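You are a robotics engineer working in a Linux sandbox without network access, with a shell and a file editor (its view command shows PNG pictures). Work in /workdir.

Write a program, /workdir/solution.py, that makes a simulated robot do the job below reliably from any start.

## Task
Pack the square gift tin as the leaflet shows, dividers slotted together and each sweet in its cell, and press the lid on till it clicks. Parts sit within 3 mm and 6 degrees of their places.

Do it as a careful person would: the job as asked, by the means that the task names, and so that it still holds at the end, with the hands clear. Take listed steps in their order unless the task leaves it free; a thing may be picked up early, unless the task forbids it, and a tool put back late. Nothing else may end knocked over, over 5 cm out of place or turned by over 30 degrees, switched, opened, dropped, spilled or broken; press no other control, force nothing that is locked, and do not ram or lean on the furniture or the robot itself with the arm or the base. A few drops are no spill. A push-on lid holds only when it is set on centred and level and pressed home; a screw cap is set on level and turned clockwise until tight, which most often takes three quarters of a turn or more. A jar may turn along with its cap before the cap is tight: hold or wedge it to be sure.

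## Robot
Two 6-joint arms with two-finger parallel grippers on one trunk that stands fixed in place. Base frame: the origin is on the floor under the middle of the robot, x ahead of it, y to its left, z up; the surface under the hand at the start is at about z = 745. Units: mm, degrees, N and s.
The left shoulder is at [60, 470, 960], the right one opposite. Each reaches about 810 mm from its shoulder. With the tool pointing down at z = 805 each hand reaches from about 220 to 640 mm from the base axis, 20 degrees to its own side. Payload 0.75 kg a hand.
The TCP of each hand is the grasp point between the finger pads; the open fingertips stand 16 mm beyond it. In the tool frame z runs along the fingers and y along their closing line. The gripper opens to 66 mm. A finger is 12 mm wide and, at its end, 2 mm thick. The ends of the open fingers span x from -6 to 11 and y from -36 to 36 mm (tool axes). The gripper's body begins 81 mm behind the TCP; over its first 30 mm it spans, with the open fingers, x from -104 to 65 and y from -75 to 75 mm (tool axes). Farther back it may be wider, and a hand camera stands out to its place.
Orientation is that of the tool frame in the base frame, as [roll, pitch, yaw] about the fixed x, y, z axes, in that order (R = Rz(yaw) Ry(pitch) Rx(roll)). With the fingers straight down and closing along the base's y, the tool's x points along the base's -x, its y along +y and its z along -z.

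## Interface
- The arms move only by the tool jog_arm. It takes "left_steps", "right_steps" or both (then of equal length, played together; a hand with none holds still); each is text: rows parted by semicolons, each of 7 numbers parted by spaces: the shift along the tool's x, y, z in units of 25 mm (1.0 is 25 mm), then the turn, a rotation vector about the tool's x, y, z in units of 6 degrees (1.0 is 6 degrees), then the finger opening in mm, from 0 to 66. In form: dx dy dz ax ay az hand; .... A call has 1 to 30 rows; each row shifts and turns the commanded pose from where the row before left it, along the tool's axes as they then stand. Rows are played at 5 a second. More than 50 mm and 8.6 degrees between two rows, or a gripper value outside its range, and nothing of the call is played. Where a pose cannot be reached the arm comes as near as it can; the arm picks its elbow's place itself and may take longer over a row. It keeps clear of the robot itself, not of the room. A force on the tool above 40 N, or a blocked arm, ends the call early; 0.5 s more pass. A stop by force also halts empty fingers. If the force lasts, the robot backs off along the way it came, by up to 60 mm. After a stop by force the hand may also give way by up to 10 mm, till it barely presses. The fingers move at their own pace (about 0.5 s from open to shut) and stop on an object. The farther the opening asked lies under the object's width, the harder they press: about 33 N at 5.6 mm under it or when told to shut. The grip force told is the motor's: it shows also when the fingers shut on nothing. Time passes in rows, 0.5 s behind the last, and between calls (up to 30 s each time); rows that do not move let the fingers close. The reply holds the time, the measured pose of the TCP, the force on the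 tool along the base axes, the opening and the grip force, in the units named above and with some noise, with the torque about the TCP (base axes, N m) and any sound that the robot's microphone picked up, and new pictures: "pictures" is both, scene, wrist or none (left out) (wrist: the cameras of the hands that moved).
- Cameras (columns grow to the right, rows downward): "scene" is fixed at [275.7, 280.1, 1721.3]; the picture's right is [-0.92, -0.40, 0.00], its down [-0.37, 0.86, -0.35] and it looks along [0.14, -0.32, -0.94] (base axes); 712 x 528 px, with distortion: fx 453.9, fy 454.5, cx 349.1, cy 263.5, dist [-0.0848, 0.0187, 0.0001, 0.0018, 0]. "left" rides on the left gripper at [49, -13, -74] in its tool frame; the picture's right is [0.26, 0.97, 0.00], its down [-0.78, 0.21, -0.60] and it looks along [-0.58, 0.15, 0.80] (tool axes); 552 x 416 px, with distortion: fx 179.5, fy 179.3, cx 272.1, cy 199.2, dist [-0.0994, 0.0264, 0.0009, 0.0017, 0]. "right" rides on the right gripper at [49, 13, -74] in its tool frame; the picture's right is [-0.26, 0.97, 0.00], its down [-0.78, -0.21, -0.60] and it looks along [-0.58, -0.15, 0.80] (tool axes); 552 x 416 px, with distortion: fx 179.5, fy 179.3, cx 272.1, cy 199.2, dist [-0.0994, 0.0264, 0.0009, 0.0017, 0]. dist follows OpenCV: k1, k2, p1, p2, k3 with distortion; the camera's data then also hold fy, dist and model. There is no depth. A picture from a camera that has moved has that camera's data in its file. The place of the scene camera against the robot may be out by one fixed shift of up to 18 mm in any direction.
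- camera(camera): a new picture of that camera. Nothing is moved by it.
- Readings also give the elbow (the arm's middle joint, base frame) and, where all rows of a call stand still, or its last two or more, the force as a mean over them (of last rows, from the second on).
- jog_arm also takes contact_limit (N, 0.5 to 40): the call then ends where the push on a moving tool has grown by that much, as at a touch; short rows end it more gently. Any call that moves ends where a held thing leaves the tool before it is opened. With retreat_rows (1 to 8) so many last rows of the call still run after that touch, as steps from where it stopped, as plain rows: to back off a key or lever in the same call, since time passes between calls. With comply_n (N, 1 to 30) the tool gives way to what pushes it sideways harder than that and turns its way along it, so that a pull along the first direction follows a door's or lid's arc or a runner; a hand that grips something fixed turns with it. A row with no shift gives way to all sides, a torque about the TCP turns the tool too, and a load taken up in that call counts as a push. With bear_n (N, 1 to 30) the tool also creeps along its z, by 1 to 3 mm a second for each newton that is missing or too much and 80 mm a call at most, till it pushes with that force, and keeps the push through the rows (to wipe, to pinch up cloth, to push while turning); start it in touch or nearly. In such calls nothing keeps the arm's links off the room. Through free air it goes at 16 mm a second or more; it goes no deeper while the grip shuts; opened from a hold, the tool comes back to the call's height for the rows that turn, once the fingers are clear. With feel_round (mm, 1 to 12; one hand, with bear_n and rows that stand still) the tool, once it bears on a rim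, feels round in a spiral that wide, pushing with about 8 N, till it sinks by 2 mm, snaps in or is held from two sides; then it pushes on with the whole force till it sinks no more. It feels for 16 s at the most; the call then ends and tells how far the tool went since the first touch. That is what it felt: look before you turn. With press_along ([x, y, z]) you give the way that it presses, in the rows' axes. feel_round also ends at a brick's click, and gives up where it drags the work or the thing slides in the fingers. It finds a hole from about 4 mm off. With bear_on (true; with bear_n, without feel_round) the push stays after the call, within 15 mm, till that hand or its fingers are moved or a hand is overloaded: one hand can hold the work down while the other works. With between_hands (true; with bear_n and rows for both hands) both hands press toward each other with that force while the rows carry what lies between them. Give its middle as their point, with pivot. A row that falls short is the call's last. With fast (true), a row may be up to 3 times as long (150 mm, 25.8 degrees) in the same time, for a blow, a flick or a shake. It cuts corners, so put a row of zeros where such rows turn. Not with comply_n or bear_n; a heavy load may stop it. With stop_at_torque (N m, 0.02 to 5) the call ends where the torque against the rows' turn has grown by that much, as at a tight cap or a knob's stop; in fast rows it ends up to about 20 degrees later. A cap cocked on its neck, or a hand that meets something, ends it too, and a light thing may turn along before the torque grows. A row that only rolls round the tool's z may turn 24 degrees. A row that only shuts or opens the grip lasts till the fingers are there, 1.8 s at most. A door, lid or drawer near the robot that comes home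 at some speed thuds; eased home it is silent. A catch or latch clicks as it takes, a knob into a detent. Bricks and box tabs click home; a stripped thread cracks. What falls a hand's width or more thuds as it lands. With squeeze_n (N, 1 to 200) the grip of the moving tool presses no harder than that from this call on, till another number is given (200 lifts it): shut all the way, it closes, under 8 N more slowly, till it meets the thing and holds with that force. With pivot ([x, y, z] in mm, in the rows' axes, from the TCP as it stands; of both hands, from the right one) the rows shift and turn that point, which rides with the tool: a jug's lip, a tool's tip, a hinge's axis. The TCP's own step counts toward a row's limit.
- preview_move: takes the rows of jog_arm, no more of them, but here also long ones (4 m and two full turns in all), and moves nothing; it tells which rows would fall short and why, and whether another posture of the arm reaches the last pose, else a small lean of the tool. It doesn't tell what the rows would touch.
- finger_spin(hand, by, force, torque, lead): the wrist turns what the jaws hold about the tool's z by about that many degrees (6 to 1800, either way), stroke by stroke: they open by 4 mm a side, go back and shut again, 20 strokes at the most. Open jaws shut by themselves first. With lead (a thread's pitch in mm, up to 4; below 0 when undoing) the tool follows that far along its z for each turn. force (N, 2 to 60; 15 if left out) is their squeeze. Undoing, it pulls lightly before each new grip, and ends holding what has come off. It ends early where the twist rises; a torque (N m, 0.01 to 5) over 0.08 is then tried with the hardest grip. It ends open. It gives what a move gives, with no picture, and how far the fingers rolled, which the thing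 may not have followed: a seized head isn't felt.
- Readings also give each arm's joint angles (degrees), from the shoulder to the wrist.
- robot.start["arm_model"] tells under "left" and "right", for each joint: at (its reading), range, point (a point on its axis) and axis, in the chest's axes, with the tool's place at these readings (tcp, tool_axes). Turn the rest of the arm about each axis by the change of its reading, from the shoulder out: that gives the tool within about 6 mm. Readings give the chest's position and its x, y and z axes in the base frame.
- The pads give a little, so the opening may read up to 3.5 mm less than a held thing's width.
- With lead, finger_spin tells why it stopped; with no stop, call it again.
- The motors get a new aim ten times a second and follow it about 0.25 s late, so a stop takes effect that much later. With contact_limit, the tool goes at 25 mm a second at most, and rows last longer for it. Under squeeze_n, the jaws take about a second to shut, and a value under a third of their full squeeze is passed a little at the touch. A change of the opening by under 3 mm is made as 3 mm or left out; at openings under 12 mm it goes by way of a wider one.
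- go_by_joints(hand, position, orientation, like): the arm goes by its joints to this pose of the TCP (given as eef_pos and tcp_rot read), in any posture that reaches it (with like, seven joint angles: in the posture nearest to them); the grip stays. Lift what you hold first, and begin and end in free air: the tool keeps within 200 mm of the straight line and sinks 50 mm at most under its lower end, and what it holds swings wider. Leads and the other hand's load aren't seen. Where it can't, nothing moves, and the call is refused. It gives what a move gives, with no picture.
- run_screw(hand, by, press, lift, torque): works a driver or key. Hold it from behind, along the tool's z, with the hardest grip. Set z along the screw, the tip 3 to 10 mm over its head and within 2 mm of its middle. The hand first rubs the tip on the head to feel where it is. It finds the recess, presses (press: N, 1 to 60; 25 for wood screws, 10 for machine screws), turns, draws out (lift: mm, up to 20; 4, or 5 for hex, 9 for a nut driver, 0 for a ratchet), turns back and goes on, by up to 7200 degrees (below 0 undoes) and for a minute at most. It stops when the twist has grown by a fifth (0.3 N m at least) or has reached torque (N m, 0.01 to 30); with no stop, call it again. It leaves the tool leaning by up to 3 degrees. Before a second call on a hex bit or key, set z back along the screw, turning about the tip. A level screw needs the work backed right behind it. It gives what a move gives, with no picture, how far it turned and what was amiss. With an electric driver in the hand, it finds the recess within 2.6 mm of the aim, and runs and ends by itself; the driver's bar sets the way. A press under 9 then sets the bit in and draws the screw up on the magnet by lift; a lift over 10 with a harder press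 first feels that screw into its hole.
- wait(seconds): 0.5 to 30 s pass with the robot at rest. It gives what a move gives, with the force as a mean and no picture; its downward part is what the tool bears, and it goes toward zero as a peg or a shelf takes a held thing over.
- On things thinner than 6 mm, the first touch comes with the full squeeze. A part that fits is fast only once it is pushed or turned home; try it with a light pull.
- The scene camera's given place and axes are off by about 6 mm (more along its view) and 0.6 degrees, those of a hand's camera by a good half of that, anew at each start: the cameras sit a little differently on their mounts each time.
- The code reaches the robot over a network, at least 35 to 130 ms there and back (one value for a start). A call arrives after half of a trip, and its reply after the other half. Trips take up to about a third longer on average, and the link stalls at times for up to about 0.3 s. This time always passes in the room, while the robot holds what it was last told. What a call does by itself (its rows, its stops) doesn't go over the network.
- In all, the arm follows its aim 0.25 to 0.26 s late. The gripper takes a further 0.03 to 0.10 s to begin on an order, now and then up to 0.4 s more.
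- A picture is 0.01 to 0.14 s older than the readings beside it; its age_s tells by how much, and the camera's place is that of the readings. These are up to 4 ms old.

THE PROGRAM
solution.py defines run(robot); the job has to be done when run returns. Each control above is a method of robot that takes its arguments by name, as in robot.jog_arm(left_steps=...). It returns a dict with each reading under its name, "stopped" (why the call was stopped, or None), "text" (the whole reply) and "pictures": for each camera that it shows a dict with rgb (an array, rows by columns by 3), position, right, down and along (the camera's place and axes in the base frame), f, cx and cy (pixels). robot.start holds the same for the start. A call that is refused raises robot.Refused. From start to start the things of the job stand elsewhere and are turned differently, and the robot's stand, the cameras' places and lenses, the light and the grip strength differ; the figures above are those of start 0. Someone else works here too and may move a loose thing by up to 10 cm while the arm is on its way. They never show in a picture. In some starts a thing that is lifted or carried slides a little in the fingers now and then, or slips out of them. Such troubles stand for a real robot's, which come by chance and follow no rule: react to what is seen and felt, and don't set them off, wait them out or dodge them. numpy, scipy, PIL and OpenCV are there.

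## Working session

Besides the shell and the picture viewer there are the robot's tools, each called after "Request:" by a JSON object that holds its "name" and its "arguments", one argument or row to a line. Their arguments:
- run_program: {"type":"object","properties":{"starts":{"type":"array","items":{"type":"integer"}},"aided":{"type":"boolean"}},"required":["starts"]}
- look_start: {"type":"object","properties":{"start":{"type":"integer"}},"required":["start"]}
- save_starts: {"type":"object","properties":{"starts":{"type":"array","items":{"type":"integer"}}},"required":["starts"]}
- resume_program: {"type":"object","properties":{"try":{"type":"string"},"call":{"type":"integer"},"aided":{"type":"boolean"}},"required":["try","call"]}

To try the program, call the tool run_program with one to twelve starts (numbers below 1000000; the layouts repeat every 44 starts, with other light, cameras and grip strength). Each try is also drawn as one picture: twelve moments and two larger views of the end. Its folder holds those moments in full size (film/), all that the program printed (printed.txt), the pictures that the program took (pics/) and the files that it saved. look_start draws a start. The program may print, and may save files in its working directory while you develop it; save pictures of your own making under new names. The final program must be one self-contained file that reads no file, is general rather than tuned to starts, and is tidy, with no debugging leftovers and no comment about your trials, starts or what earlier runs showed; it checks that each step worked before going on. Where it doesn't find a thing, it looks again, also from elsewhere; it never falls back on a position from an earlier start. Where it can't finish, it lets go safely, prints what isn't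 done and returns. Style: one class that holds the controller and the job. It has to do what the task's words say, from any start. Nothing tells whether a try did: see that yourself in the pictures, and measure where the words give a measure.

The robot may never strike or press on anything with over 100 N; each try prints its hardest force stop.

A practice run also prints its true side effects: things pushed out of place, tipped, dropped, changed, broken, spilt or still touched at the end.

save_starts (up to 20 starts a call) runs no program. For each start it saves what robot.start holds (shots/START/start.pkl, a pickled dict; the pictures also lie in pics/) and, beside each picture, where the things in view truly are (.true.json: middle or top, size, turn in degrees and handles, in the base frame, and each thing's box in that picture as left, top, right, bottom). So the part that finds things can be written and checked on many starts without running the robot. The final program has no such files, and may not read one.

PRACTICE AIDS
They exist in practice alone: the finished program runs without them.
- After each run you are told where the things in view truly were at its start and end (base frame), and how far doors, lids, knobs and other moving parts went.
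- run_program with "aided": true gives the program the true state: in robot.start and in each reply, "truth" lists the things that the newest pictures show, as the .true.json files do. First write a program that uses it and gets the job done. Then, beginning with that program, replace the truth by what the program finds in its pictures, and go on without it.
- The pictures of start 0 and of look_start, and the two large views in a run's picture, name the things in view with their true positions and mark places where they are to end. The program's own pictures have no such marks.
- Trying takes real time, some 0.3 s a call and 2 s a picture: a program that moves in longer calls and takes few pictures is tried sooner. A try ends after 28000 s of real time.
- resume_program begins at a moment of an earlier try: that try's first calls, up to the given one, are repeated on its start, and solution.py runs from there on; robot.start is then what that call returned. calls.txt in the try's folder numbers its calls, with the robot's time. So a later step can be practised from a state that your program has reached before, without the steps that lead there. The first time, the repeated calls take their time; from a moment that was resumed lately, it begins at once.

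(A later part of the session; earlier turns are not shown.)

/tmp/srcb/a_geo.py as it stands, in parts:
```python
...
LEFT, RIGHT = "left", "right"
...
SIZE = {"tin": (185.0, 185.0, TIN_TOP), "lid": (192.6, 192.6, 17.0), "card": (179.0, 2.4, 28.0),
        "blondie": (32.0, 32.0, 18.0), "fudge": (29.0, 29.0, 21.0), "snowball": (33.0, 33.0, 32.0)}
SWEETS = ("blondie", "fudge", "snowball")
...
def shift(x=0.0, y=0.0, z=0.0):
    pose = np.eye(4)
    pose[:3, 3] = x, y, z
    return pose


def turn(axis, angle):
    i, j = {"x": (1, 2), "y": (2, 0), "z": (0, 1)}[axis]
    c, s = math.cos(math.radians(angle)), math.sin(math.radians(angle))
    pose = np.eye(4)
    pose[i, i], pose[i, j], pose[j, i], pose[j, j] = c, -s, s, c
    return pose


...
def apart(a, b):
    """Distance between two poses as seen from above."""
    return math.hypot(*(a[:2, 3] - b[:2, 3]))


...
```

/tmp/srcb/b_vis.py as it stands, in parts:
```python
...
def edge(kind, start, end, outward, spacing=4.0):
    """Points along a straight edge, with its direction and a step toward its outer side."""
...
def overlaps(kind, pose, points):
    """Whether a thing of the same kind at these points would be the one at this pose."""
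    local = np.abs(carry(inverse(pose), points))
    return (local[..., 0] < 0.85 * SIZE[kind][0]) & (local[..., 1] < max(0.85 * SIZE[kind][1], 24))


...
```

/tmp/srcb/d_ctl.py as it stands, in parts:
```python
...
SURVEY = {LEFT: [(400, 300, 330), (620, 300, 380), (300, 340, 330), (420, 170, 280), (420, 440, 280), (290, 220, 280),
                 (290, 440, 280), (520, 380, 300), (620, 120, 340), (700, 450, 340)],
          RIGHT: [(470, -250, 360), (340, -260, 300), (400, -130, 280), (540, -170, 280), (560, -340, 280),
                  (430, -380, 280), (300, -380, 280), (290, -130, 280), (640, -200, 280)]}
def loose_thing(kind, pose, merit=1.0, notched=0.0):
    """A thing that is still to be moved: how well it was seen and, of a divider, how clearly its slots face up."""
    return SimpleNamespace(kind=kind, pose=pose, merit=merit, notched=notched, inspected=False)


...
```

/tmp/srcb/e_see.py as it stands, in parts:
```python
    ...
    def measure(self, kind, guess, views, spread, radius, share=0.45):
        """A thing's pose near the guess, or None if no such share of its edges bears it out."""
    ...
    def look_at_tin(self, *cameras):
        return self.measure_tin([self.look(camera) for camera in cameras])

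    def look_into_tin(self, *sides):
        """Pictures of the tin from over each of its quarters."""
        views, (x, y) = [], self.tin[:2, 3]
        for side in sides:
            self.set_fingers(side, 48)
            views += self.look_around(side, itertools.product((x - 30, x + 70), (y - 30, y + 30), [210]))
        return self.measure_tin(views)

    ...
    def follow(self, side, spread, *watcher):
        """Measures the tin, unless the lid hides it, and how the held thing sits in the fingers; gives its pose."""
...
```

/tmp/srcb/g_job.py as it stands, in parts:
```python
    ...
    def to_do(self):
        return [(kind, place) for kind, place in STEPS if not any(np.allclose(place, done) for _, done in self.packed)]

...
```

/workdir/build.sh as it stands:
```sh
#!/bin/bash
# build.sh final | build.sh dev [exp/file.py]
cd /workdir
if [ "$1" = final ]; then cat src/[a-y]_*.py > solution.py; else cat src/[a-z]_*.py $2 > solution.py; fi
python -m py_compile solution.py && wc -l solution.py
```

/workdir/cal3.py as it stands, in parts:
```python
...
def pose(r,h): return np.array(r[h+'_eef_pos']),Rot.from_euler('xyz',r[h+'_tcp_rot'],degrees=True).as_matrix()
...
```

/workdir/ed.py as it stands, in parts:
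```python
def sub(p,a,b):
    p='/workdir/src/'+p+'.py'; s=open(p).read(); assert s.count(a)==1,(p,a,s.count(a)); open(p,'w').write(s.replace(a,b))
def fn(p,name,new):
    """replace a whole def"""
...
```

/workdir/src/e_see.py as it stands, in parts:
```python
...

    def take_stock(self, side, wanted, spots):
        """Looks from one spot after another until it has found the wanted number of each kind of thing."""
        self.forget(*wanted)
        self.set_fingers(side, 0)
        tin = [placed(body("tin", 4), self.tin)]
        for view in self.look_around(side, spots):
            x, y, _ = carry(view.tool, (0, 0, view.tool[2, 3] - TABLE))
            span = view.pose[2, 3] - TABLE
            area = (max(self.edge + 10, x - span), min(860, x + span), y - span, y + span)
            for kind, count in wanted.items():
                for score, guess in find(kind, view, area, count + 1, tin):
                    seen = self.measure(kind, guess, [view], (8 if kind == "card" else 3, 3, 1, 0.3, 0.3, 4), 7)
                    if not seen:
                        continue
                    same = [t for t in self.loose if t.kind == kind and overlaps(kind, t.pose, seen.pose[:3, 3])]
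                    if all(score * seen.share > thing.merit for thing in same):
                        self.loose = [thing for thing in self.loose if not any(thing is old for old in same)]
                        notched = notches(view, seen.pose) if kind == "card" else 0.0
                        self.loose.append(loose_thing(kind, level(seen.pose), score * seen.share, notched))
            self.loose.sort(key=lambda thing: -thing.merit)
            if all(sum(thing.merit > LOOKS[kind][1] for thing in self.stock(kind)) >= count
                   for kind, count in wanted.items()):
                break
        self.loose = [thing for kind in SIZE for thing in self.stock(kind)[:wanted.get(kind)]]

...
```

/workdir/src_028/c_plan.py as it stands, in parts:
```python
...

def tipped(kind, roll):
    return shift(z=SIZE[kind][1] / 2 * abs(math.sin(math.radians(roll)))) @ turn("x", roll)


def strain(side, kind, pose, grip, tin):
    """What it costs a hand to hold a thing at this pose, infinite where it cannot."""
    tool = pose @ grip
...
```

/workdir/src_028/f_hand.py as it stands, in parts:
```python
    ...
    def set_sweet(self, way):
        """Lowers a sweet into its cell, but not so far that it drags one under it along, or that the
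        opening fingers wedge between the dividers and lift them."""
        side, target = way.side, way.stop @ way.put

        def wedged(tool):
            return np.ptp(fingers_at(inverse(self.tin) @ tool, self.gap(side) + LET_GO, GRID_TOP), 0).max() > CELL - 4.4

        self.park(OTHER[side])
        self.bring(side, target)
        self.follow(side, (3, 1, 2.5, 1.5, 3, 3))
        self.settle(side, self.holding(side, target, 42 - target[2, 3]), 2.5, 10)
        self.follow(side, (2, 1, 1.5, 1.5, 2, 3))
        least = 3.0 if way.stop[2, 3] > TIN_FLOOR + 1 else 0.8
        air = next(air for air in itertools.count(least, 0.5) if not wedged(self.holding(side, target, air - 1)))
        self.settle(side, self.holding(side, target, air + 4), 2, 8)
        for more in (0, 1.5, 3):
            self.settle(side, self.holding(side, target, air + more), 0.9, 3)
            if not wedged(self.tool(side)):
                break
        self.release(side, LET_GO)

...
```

```bash
cd /workdir && cat src/g_job.py src/y_run.py src/z_dev.py; cat ed.py; cat ms.py
```

```text
    # -------------------------------------------------------------------------------- the job

    def free_hands(self):
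        return [side for side in (RIGHT, LEFT) if not self.arms[side].load]

    def recover(self, trouble):
        """Gets the hands clear after something went wrong, and finds the tin again."""
        self.reply = self.robot.wait(seconds=1)
        for side, arm in self.arms.items():
            if (not self.holds(side) or arm.load == "tin") and not arm.opening:
                self.release(side, LET_GO)
            self.lift(side)
        if self.tin_lost:
            self.find_tin(self.free_hands()[0])

    def persist(self, step, *arguments):
        """Does a step, and does it anew where something goes wrong."""
        trouble = None
        for _ in range(7):
            try:
                if trouble:
                    self.recover(trouble)
                return step(*arguments)
            except (RuntimeError, self.robot.Refused) as error:
                trouble = error
        raise trouble

    def first_look(self):
        for side in self.arms:
            self.park(side)
        self.find_tin(RIGHT)
        for side in self.arms:
            self.find_fingers(side)

    def survey(self):
        """Finds the things round the tin, and the table's edge."""
        self.take_stock(RIGHT, {"fudge": 4, "blondie": 2}, SURVEY[RIGHT])
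        self.take_stock(LEFT, {"card": 4, "lid": 1}, SURVEY[LEFT])
        self.edge = np.r_[self.obstacles(), border(self.tin, 186, 186)][:, 0].min()
        for view in self.look_around(LEFT, [(self.edge - 20, 0, 330)]):
            self.edge = table_edge(view, self.edge)

    def obstacles(self):
        points = [np.zeros((0, 3))] + [border(lid.pose, 194, 194) for lid in self.stock("lid")]
        points += [border(card.pose, 182, 24) for card in self.stock("card")]
        sweets = [thing.pose[:2, 3] for kind in ("fudge", "blondie") for thing in self.stock(kind)]
        if sweets:
            middle, size, angle = cv2.minAreaRect(np.float32(sweets))
            self.tray = shift(*middle, TABLE) @ turn("z", angle)
            points.append(border(self.tray, size[0] + 82, size[1] + 82))
        return np.concatenate(points)

    def draw_tin(self):
        """Slides the tin by its wall to the spot where it is packed, which is chosen the first time."""
        if self.spot is None:
            spots = itertools.islice(tin_spots(self.tin, self.obstacles(), self.edge), 20)
        else:
            spots = [turned_like(self.spot, self.tin, 90)]
        for spot in spots:
            if apart(spot, self.tin) > (12 if self.spot is None else 25) or abs(yaw_of(inverse(spot) @ self.tin)) > 10:
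                way = min((plan(side, "tin", self.tin, spot, self.tin) for side in self.free_hands()),
                          key=lambda way: way.cost)
                if way.cost == math.inf:
                    continue
                self.pick(way, loose_thing("tin", self.tin))
                self.move(way.side, self.holding(way.side, inverse(self.tin) @ spot @ way.put), 8)
                self.tin = spot
                self.release(way.side, 12)
            self.spot = spot
            return

    def fetch(self, kind, place):
        """Picks up the next thing of a kind: dividers with their slots up first, then what lies in the tin."""
        def way_for(thing):
            return route(kind, thing.pose, place, self.tin, [cell for step, cell in self.to_do() if step == "snowball"])

        def rank(thing):
            return -thing.notched, not in_cell(kind, thing.pose, self.tin), -apart(thing.pose, shift(*shoulder(RIGHT)))

        if not self.stock(kind):
            self.search(kind)
        if kind == "lid":
            self.look_into_tin(LEFT)
        for thing in self.stock(kind):
            if kind == "blondie" and thing.pose[2, 3] > TABLE + place[2, 3] + 12:
                self.unstack(thing)
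            if kind in ("card", "fudge") and not thing.inspected:       # slots and pecans show only from close by
                way = way_for(thing)
                if way.cost < math.inf:
                    self.hover(way, thing)
        for thing in sorted(self.stock(kind), key=rank):
            self.way = way_for(thing)
            if self.way.cost < math.inf and (thing.notched > 0.15 or len(self.packed) >= 2):
                self.pick(self.way, thing)
                return
        self.forget(kind)
        raise RuntimeError(f"no fitting {kind} is within reach")

    def search(self, kind):
        """Looks for the things of a kind that are not packed yet: in the tin's free cells, then on the table."""
        side, found = RIGHT if kind in SWEETS else LEFT, []
        spots = SURVEY[side]
        if kind in SWEETS and self.tray is not None:
            spots = [(self.tray[0, 3] + x, self.tray[1, 3], 220) for x in (60, -30, 130)] + spots
        if kind in SWEETS:
            views = self.look_into_tin(side)
            for _, place in self.to_do()[:-1]:
                seen = self.measure(kind, self.tin @ place, views, (7, 7, 0.3, 0.3, 0.3, 20), 24)
                if seen and seen.share > 0.6 and not any(overlaps(kind, pose, seen.pose[:3, 3]) for pose in found):
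                    found.append(seen.pose)
        missing = sum(step == kind for step, _ in self.to_do()) - len(found)
        if missing > 0:
            self.take_stock(side, {kind: missing}, spots)
        self.loose += [loose_thing(kind, pose) for pose in found]

    def judge(self, kind, place, pose, within):
        """Counts a thing as packed if it sits so near its place, else as loose; a divider can only ride up."""
        off = self.offset(kind, place, pose)
        if kind == "card":
            home = off[2] + TIN_IN * abs(math.radians(off[4])) < 2 * within
        else:
            home = math.hypot(*off[:2]) < within and (kind == "snowball" or abs(off[5]) < 2 * within)
        if home:
            self.packed.append((kind, place))
        else:
            self.loose.append(loose_thing(kind, pose))

    def to_do(self):
        return [(kind, place) for kind, place in STEPS if not any(np.allclose(place, done) for _, done in self.packed)]

    def pack(self, kind, place):
        """Takes a thing to its place, and anew until it is seen to sit there."""
        count = len(self.packed)
        for attempt in range(6):
            self.draw_tin()
            if len(self.free_hands()) == 2:
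                self.fetch(kind, place)
            way = self.way
            if kind in SWEETS:
                self.set_sweet(way)
                guess = self.tin @ way.stop @ turn("z", yaw_of(way.put @ inverse(way.take)))
                seen = self.measure(kind, guess, self.look_at_tin(way.side), (3, 3, 0.3, 0.3, 0.3, 4), 14)
                if not seen:
                    self.forget(kind)
                    raise RuntimeError(f"the {kind} is not in its cell")
                self.judge(kind, place, seen.pose, (1.3 if kind == "blondie" else 1.7) + 0.2 * attempt)
            else:
                (self.slot_card if kind == "card" else self.set_lid)(way)
                self.packed.append((kind, place))
            if len(self.packed) > count:
                return
        raise RuntimeError(f"the {kind} does not come to sit in its place")

    def review(self, newest, within):
        """Looks whether all that is packed sits in its place, the newest kind of thing so near to it."""
        views = self.look_into_tin(RIGHT, LEFT)
        for kind, place in sorted(self.packed, key=lambda entry: entry[1][2, 3]):
            self.packed = [entry for entry in self.packed if entry[1] is not place]
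            spread, share = ((0.3, 1, 5, 2, 2, 0.5), 0.3) if kind == "card" else ((3, 3, 0.3, 0.3, 0.3, 4), 0.45)
            seen = self.measure(kind, self.tin @ place, views, spread, 14, share)
            if seen and not (kind == "blondie" and self.stock(kind)):       # not one that lies on a loose one
                self.judge(kind, place, seen.pose, within if kind == newest else 2.6)
            else:
                self.loose.append(loose_thing(kind, seen.pose if seen else self.tin @ place))

    def fill(self, steps):
        """Does what is left of these steps of the leaflet, far places first; tells whether anything was left."""
        count = len(self.packed)
        for kind, places in steps:
            for place in sorted(places, key=lambda place: -apart(self.tin @ place, shift(*shoulder(RIGHT)))):
                if any(place is left for _, left in self.to_do()):
                    self.persist(self.pack, kind, place)
        return len(self.packed) > count

    def withdraw(self):
        """Lets go of anything still held and takes both hands clear."""
        self.tin_lost = False
        for side in self.arms:
            if self.holds(side):
                self.set_down(side, self.arms[side].source)
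        for side in self.arms:
            self.park(side)

    def finish(self):
        """Follows the leaflet; after each kind of sweet it looks the whole tin over and mends what is amiss."""
        for count in (4, 5, 6):
            for within in (2.1, 2.3, 2.6):
                if self.fill(LEAFLET[:count]):
                    self.persist(self.review, LEAFLET[count - 1][0], within)
        self.fill(LEAFLET)

    def run(self):
        try:
            for step in (self.first_look, self.calibrate, self.survey, self.draw_tin, self.calibrate):
                self.persist(step)
            self.finish()
            print("The tin is packed and its lid has clicked.")
        except (RuntimeError, self.robot.Refused) as trouble:
            print(f"Not done: {', '.join(kind for kind, _ in self.to_do())} ({trouble}).")
        try:
            self.persist(self.withdraw)
        except (RuntimeError, self.robot.Refused) as trouble:
            print(f"The hands are not clear ({trouble}).")


def run(robot):
    TinPacker(robot).run()


# ---- dev harness
import pickle, time, traceback, os
np.set_printoptions(suppress=True, linewidth=200, precision=2)
LOG = open("log.txt", "w")
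def log(*a):
    print(*a, file=LOG, flush=True)
class Spy:
    def __init__(s, r): s.r = r; s.start = r.start; s.Refused = r.Refused; s.n = 0; s.truth = r.start.get("truth")
    def __getattr__(s, name):
        def f(**k):
            s.n += 1
            r = getattr(s.r, name)(**k)
            if r.get("truth"): s.truth = r["truth"]
            extra = {a: b for a, b in r.items() if a not in s.start and a != "truth" and name != "camera" and "mean" not in a and "allow a turn" not in a}
            if extra or r.get("stopped"): log("   #%d" % s.n, name, str(extra)[:300], r.get("stopped") or "")
            return r
        return f
class Dev(TinPacker):
    views = []
    def look(s, camera):
        v = super().look(camera)
        d = dict(vars(v)); d["rgb"] = v.rgb.astype(np.uint8); d["truth"] = s.robot.truth; d["call"] = s.robot.n
        d["tag"] = "/".join(f.name for f in traceback.extract_stack()[-4:-1]); d["gap"] = s.gap(camera) if v.side else 0; d["fits"] = v.fits = []
        v.number = len(s.views); s.views.append(d); return v
    plays = []
    def play(s, side, aims, **k):
        q0 = joints_for(side, s.read(side)); a0 = joints_for(side, s.arms[side].aim); t0 = s.reply["time"]
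        super().play(side, aims, **k)
        s.plays.append(dict(n=s.robot.n, side=side, q0=q0, a0=a0, aims=np.array([joints_for(side, a) for a in aims]), q1=joints_for(side, s.read(side)), load=s.arms[side].load, F=s.reply[side + "_wrist_force"], T=s.reply[side + "_wrist_torque"], dt=s.reply["time"] - t0))
    def move(s, side, pose, *a, **k):
        super().move(side, pose, *a, **k)
        log("      #%d move" % s.robot.n, side[0], carry(pose, TIP).round(1), "miss", s.miss(side).round(1), "trim", s.arms[side].trim, "F", s.reply[side + "_wrist_force"], "gap", s.gap(side))
    def set_fingers(s, side, *a, **k):
        super().set_fingers(side, *a, **k); log("      #%d fingers" % s.robot.n, side[0], a, k, s.gap(side), s.reply[side + "_grip_force"])
    def learn(s, view, seen, stay):
        super().learn(view, seen, stay); a = s.arms[view.side]
        log("   learn", view.side, "stay", stay, "out", len(s.sightings) - len(s.model.used), a.offset, untwist(inverse(a.given_mount) @ a.mount))
    def sight_tin(s, *a):
        r = super().sight_tin(*a); log("  calibrated", a, "guides %.1f" % r, s.tin[:3, 3], "%.1f" % yaw_of(s.tin)); return r
    def take_stock(s, *a):
        super().take_stock(*a); log("  stock", [(t.kind, t.pose[:2, 3].round().tolist(), round(yaw_of(t.pose)), round(float(t.merit), 2)) for t in s.loose if t.kind in a[1]])
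    def draw_tin(s):
        t = s.tin; super().draw_tin()
        if t is not s.tin: log("  drew tin", t[:2, 3], "%.1f" % yaw_of(t), "->", s.tin[:2, 3], "%.1f" % yaw_of(s.tin), "edge", s.edge)
    def snap(s, tag):
        n = s.robot.n + getattr(s, "base", 0); log("SNAP", n, tag, "t %.0f" % s.reply["time"])
        pickle.dump({k: v for k, v in vars(s).items() if k not in ("robot", "reply")}, open("snap%d.pkl" % n, "wb"))
    def restore(s, run, n):
        vars(s).update(pickle.load(open("/workdir/runs/%s/snap%d.pkl" % (run, n), "rb"))); s.base = n
    def pack(s, kind, place):
        s.snap((kind, place[:3, 3])); super().pack(kind, place)
    def recover(s, trouble):
        log("TROUBLE", trouble); print("#%d" % s.robot.n, str(trouble).replace("; the commanded pose is now the measured one", "")); super().recover(trouble)
    def follow(s, side, *a):
        p = super().follow(side, *a); r = inverse(s.tin) @ p
        log("   follow", s.arms[side].load, "in tin", r[:3, 3], Rotation.from_matrix(r[:3, :3]).as_euler("xyz", degrees=True), "tip", carry(inverse(s.arms[side].hold), TIP)); return p
    def offset(s, kind, place, pose):
        r = super().offset(kind, place, pose); log("  OFFSET", kind, place[:3, 3], r); return r
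    def pick(s, r, thing):
        kind, pose = thing.kind, thing.pose
        log("  PICK", r.side, kind, pose[:2, 3].round(), getattr(r, "stop", pose)[:2, 3].round(), "cost %.1f lean %.0f roll %.0f %.0f" % (r.cost, -np.degrees(np.arcsin(r.grip[2, 0])), np.degrees(np.arcsin(r.take[2, 1])), np.degrees(np.arcsin(r.put[2, 1]))), "yaw %.0f turn %.0f" % (yaw_of(pose @ r.take), yaw_of(r.put @ inverse(r.take))), "notch %.2f" % thing.notched)
        super().pick(r, thing)
_fit = fit
def fit(kind, guess, views, *a, **k):
    r = _fit(kind, guess, views, *a, **k)
    log("    fit", kind, [v.number for v in views], "at", r.pose[:3, 3].round(1), "%.1f" % yaw_of(r.pose), "d", untwist(inverse(guess) @ r.pose).round(1), "n %d %.2f" % (r.count, r.share))
    for v in views: v.fits.append((kind, inverse(v.pose) @ r.pose, inverse(v.pose) @ guess))
    return r
def run(robot):
    t = time.time(); job = Dev(Spy(robot))
    try: main(job)
    except Exception: traceback.print_exc(); log(traceback.format_exc())
    finally:
        pickle.dump(job.views, open("views.pkl", "wb")); pickle.dump(job.plays, open("plays.pkl", "wb"))
        print("calls", job.robot.n, "sim %.0f real %.0f" % (job.reply["time"], time.time() - t))
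def main(job): job.run()
def sub(p,a,b):
    p='/workdir/src/'+p+'.py'; s=open(p).read(); assert s.count(a)==1,(p,a,s.count(a)); open(p,'w').write(s.replace(a,b))
def fn(p,name,new):
    """replace a whole def"""
    import re
    p='/workdir/src/'+p+'.py'; L=open(p).read().split('\n')
    i=[k for k,l in enumerate(L) if re.match(r'( {4})?def %s\('%name,l)]; assert len(i)==1,(name,i); i=i[0]
    ind=len(L[i])-len(L[i].lstrip()); j=i+1
    while j<len(L) and (not L[j].strip() or len(L[j])-len(L[j].lstrip())>ind): j+=1
    k=j
    while not L[j-1].strip(): j-=1
    open(p,'w').write('\n'.join(L[:i]+(new.strip('\n').split('\n')+L[j:] if new else L[k:])))
# in-tin search test: python ms.py SRCDIR run-prefixes
from vt import *
exec(''.join(open('%s/%s.py'%(sys.argv[1],n)).read() for n in ('a_geo','b_vis','c_plan','d_ctl','e_see','f_hand','g_job')))
import glob,re
np.set_printoptions(precision=2,suppress=True,linewidth=190)
O={}; ims=[]; rng=np.random.default_rng(0)
for r in sorted(sum((glob.glob('runs/%s*/views.pkl'%a) for a in sys.argv[2:]),[])):
    V=load(r.split('/')[1])
    for l in open(r.replace('views.pkl','log.txt')):
        m=re.match(r'\s+fit tin \[([^]]*)\]',l)
        if not m: continue
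        vs=[V[int(i)] for i in m[1].split(',')]; cat='search' if len(vs)==8 else 'judge' if 'pack/look_at_tin' in vs[0].tag else None
        T=truths([t for v in vs for t in v.truth])
        if not cat or 'tin' not in T: continue
        j=TinPacker.__new__(TinPacker); j.loose=[]; j.arms={}; j.tin=vs[0].pose@vs[0].fits[0][1]
        if cat=='search':
            for v in vs: v.pose=j.tin@inverse(v.fits[1][1])
        F=j.tin@inverse(turned_like(T['tin'][0],j.tin,90))
        there=[(kk,pl) for kk,pl in STEPS[4:-1] if any(np.linalg.norm((j.tin@pl-F@q)[:3,3])<6 for q in T.get(kk,[]))]
        for kk,pl in STEPS[4:-1]:
            if kk=='blondie' or (cat=='search' and rng.random()>.5): continue
            if cat=='judge' and apart(j.tin@pl,vs[0].tool)>20: continue
            has=any(pl is p for _,p in there); j.packed=STEPS[:4]+[(a,p) for a,p in there if p is not pl]
            for k in ([kk] if has else SWEETS if cat=='search' else []):
                s=j.measure(k,j.tin@pl@shift(*rng.normal(size=2)*4),vs[:4],(7,7,.3,.3,.3,20),24,0.01) if cat=='search' else j.measure(k,j.tin@pl,vs,(3,3,.3,.3,.3,4),14,0.01)
                O.setdefault((cat,k,has),[]).append(s.share if s else 0)
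                sh=s.share if s else 0
                if (has and sh<.47) or (not has and sh>.4):
                    print(r,vs[0].number,k,has,pl[:2,3],sh,s and s.count,s and untwist(inverse(j.tin@pl)@s.pose))
                    ims+=[around(v,draw(v,[(k,s.pose)] if s else [],3),(j.tin@pl)[:3,3],3,45) for v in vs[:4]]
for k,a in sorted(O.items()):
    a=np.sort(a); print(k,len(a),'%.2f'%a.mean(),a[:8] if k[2] else a[-8:])
cv2.imwrite('v/a.png',mont(ims,4))
```

```bash
cd /workdir && cat > /tmp/e1.py <<'EOF'
from ed import *
fn('c_plan','tipped','''
def tipped(kind, roll):
    """A thing rolled about its middle and raised to stand on its lower edge."""
    _, width, height = np.divide(SIZE[kind], 2)
    return shift(z=height + width * abs(math.sin(math.radians(roll)))) @ turn("x", roll) @ shift(z=-height)
''')
sub('f_hand','self.follow(side, (3, 1, 2.5, 1.5, 3, 3))','self.follow(side, (3, 1, 2.5, 0.7, 0.7, 3))')
sub('f_hand','self.follow(side, (2, 1, 1.5, 1.5, 2, 3))','self.follow(side, (2, 1, 1.5, 0.5, 0.5, 3))')
fn('g_job','search','''
    def search(self, kind):
        """Looks for the things of a kind that are not packed yet: in the tin's free cells, then on the table."""
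        side, found = RIGHT if kind in SWEETS else LEFT, []
        spots = SURVEY[side]
        if kind in SWEETS and self.tray is not None:
            spots = [(self.tray[0, 3] + x, self.tray[1, 3], 220) for x in (60, -30, 130)] + spots
        if kind in SWEETS:
            views = self.look_into_tin(RIGHT, LEFT)
            for _, place in self.to_do()[:-1]:
                seen = self.measure_in_cell(kind, self.tin @ place, views, 0.35 if kind == "snowball" else 0.6)
                if seen and not any(overlaps(kind, pose, seen.pose[:3, 3]) for pose in found):
                    found.append(seen.pose)
        missing = sum(step == kind for step, _ in self.to_do()) - len(found)
        if missing > 0:
            self.take_stock(side, {kind: missing}, spots)
        self.loose += [loose_thing(kind, pose) for pose in found]
''')
sub('e_see','''    def take_stock(self, side, wanted, spots):''','''    def measure_in_cell(self, kind, middle, views, share=0.35):
        """Measures a sweet near the middle of a cell, or else anywhere in it."""
        for spread, radius in (((3, 3, 0.3, 0.3, 0.3, 4), 14), ((7, 7, 0.3, 0.3, 0.3, 20), 24)):
            seen = self.measure(kind, middle, views, spread, radius, share)
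            if seen and apart(seen.pose, middle) < 20:
                return seen
        return None

    def take_stock(self, side, wanted, spots):''')
sub('g_job','seen = self.measure(kind, guess, self.look_at_tin(way.side), (3, 3, 0.3, 0.3, 0.3, 4), 14)','seen = self.measure_in_cell(kind, guess, self.look_at_tin(way.side))')
sub('g_job','''            spread, share = ((0.3, 1, 5, 2, 2, 0.5), 0.3) if kind == "card" else ((3, 3, 0.3, 0.3, 0.3, 4), 0.45)
            seen = self.measure(kind, self.tin @ place, views, spread, 14, share)
''','''            if kind == "card":
                seen = self.measure(kind, self.tin @ place, views, (0.3, 1, 5, 2, 2, 0.5), 14, 0.3)
            else:
                seen = self.measure_in_cell(kind, self.tin @ place, views)
''')
EOF
PYTHONPATH=.:$PYTHONPATH python /tmp/e1.py && ./build.sh dev; cat bias.py; cat rv2.py; cat ev.py
```

```text
1765 solution.py
import re,glob,sys,numpy as np,pickle
np.set_printoptions(precision=2,suppress=True,linewidth=170)
R=[]
for f in sorted(sum((glob.glob('runs/%s*/log.txt'%a) for a in sys.argv[1:]),[])):
    cur=None; tyaw=0; lastat={}
    for l in open(f):
        b=[x.replace(',',' ').split() for x in re.findall(r'\[([^]]*)\]',l)]; w=l.split()
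        if 'fit tin' in l:
            tyaw=float(l.split(']')[2].split()[0]); tp=np.array(b[1],float)
        if 'PICK' in l:
            m=re.search(r'lean (\S+) roll (\S+) (\S+)',l)
            cur=dict(run=f[5:-8],side=w[1],kind=w[2],stop=np.array(b[1],float),lean=float(m[1]),roll=float(m[3])) if w[2] in('fudge','blondie','snowball') else None
        if not cur and 'OFFSET' in l and tuple(b[0]) in lastat:
            r=lastat.pop(tuple(b[0])); r['rev']=rot(r['a'],np.array(b[1],float))
        if not cur: continue
        if 'follow' in l: cur['yaw']=float(b[1][2]); cur['t0']=tp; cur['tip']=np.array(b[2],float); cur['rel']=False
        if ' move ' in l and 'yaw' in cur and not cur['rel']: cur['miss']=np.array(b[1],float); cur['z']=float(b[0][2]); cur['F']=np.array(b[3],float); cur['call']=w[0]
        if ' fingers ' in l and 'yaw' in cur: cur['rel']=True
        if 'OFFSET' in l and 'miss' in cur:
            pl=np.array(b[0],float); o=np.array(b[1],float)[:2]+pl[:2]-cur['stop']
            rot=lambda a,v:np.array([[np.cos(a),np.sin(a)],[-np.sin(a),np.cos(a)]])@v[:2]
            a=np.radians(round(cur['yaw']/15)*15); cur['o']=rot(a,o); cur['out']=rot(a,cur['stop'])/60
            cur['m']=rot(a+np.radians(tyaw),cur['miss']); cur['dt']=rot(a+np.radians(tyaw),tp-cur['t0']); cur['up']=pl[2]>10
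            R.append(cur); cur['a']=a; lastat[tuple(b[0])]=cur; cur=None
pickle.dump(R,open('/tmp/bias.pkl','wb'))
def show(name,S):
    if len(S)<3: return
    sg=lambda r:np.array([1,np.sign(r['out'][1]) if abs(r['out'][1])>.3 else 1])
    g=lambda k:np.array([r[k]*sg(r) for r in S])
    D=np.array([(r['rev']-r['o'])*sg(r) for r in S if 'rev' in r] or [[0,0]])
    print('%-34s n%3d off'%(name,len(S)),g('o').mean(0),g('o').std(0),'review-judge',D.mean(0),D.std(0),'res sd',(g('o')-g('m')).std(0),'tin',g('dt').mean(0),g('dt').std(0),'z %.1f'%np.mean([r['z']+r['miss'][2]-749 for r in S]))
for kind in('blondie','fudge','snowball'):
  for side in('left','right'):
    S=[r for r in R if r['kind']==kind and r['side']==side and np.linalg.norm(r['o'])<6]
    if kind=='blondie':
        for up in(0,1): show(f'{kind} {side} up{up}',[r for r in S if r['up']==up])
    else:
        for ox in(-1,0,1):
            for oy in(0,1): show(f'{kind} {side} wallx {ox} wally {oy}',[r for r in S if round(r['out'][0]*.9)==ox and abs(round(r['out'][1]*.9))==oy])
from vt import *
exec(open('src/c_plan.py').read()); exec(open('src/d_ctl.py').read().split('class ')[0])
import glob,re
np.set_printoptions(precision=2,suppress=True,linewidth=170)
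E={}; worst=[]
for r in sorted(sum((glob.glob('runs/%s*/views.pkl'%a) for a in sys.argv[1:]),[])):
    V=pickle.load(open(r,'rb')); L=open(r.replace('views.pkl','log.txt')).read().split('\n'); fin={}
    for l in L:
        b=[x.replace(',',' ').split() for x in re.findall(r'\[([^]]*)\]',l)]; w=l.split()
        if 'fit tin' in l and len(b[0])>4: tyaw=float(l.split(']')[2].split()[0])
        if ' fit ' in l and 'fit tin' not in l: vs=list(map(int,b[0]))
        if 'OFFSET' in l and w[1]!='card' and len(vs)>4: fin[tuple(map(float,b[0]))]=(w[1],np.array(b[1],float),vs,tyaw)
    for pl,(k,o,vs,tyaw) in fin.items():
        tr=[t for v in vs for t in V[v]['truth']]; tin=truths(tr)['tin'][0]; tin=turned_like(tin,turn('z',tyaw),90)
        for t in tr:
            p=carry(inverse(tin),(*t['centre'][:2],t['foot_top_z'][0]))-pl
            if k in t['name'] and np.linalg.norm(p)<8:
                e=o[:2]-p[:2]; out=np.array(pl[:2])/(np.linalg.norm(pl[:2])+1e-9)
                E.setdefault((k,pl[2]),[]).append([*(turn('z',tyaw)[:2,:2]@e),e@out,np.hypot(*o[:2]),np.hypot(*p[:2])]); break
    worst.append(max(np.hypot(*o[:2]) for _,o,_,_ in fin.values()))
for k,e in E.items(): e=np.array(e); print(k,len(e),'base x,y, outward, |review|, |true|',e.mean(0),e.std(0))
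print(np.sort(worst))
from vt import *
exec(open('src/c_plan.py').read()); exec(open('src/d_ctl.py').read().split('class ')[0])
import glob
for r in sorted(glob.glob('runs/%s*/views.pkl'%sys.argv[1]),key=lambda r:int(r.split('start')[1].split('/')[0])):
    V=pickle.load(open(r,'rb')); res={}
    for v in V:
        if not v['truth']: continue
        T=truths(v['truth'])
        if 'tin' not in T: continue
        tin=T['tin'][0]
        for t in v['truth']:
            k=[b for a,b in NM.items() if a in t['name'] and 'holder' not in t['name']]
            if not k or k[0]=='tin': continue
            k=k[0]; p=inverse(tin)@shift(*t['centre'][:2],t['foot_top_z'][0])@turn('z',t['yaw'])
            for i,(kk,pl) in enumerate(STEPS):
                if kk==k and np.linalg.norm((p-pl)[:3,3])<8: res[i]=(np.linalg.norm((p-pl)[:3,3]),0 if k=='snowball' else abs(wrap(yaw_of(p)-yaw_of(pl),180 if k in('fudge','card') else 90)),t['tilt'])
    print(r.split('/')[1],' '.join('%s%.1f%s%s'%(STEPS[i][0][0],d,'/%d'%a if a>1 else '','t%d'%t if t else '') for i,(d,a,t) in sorted(res.items())))
```

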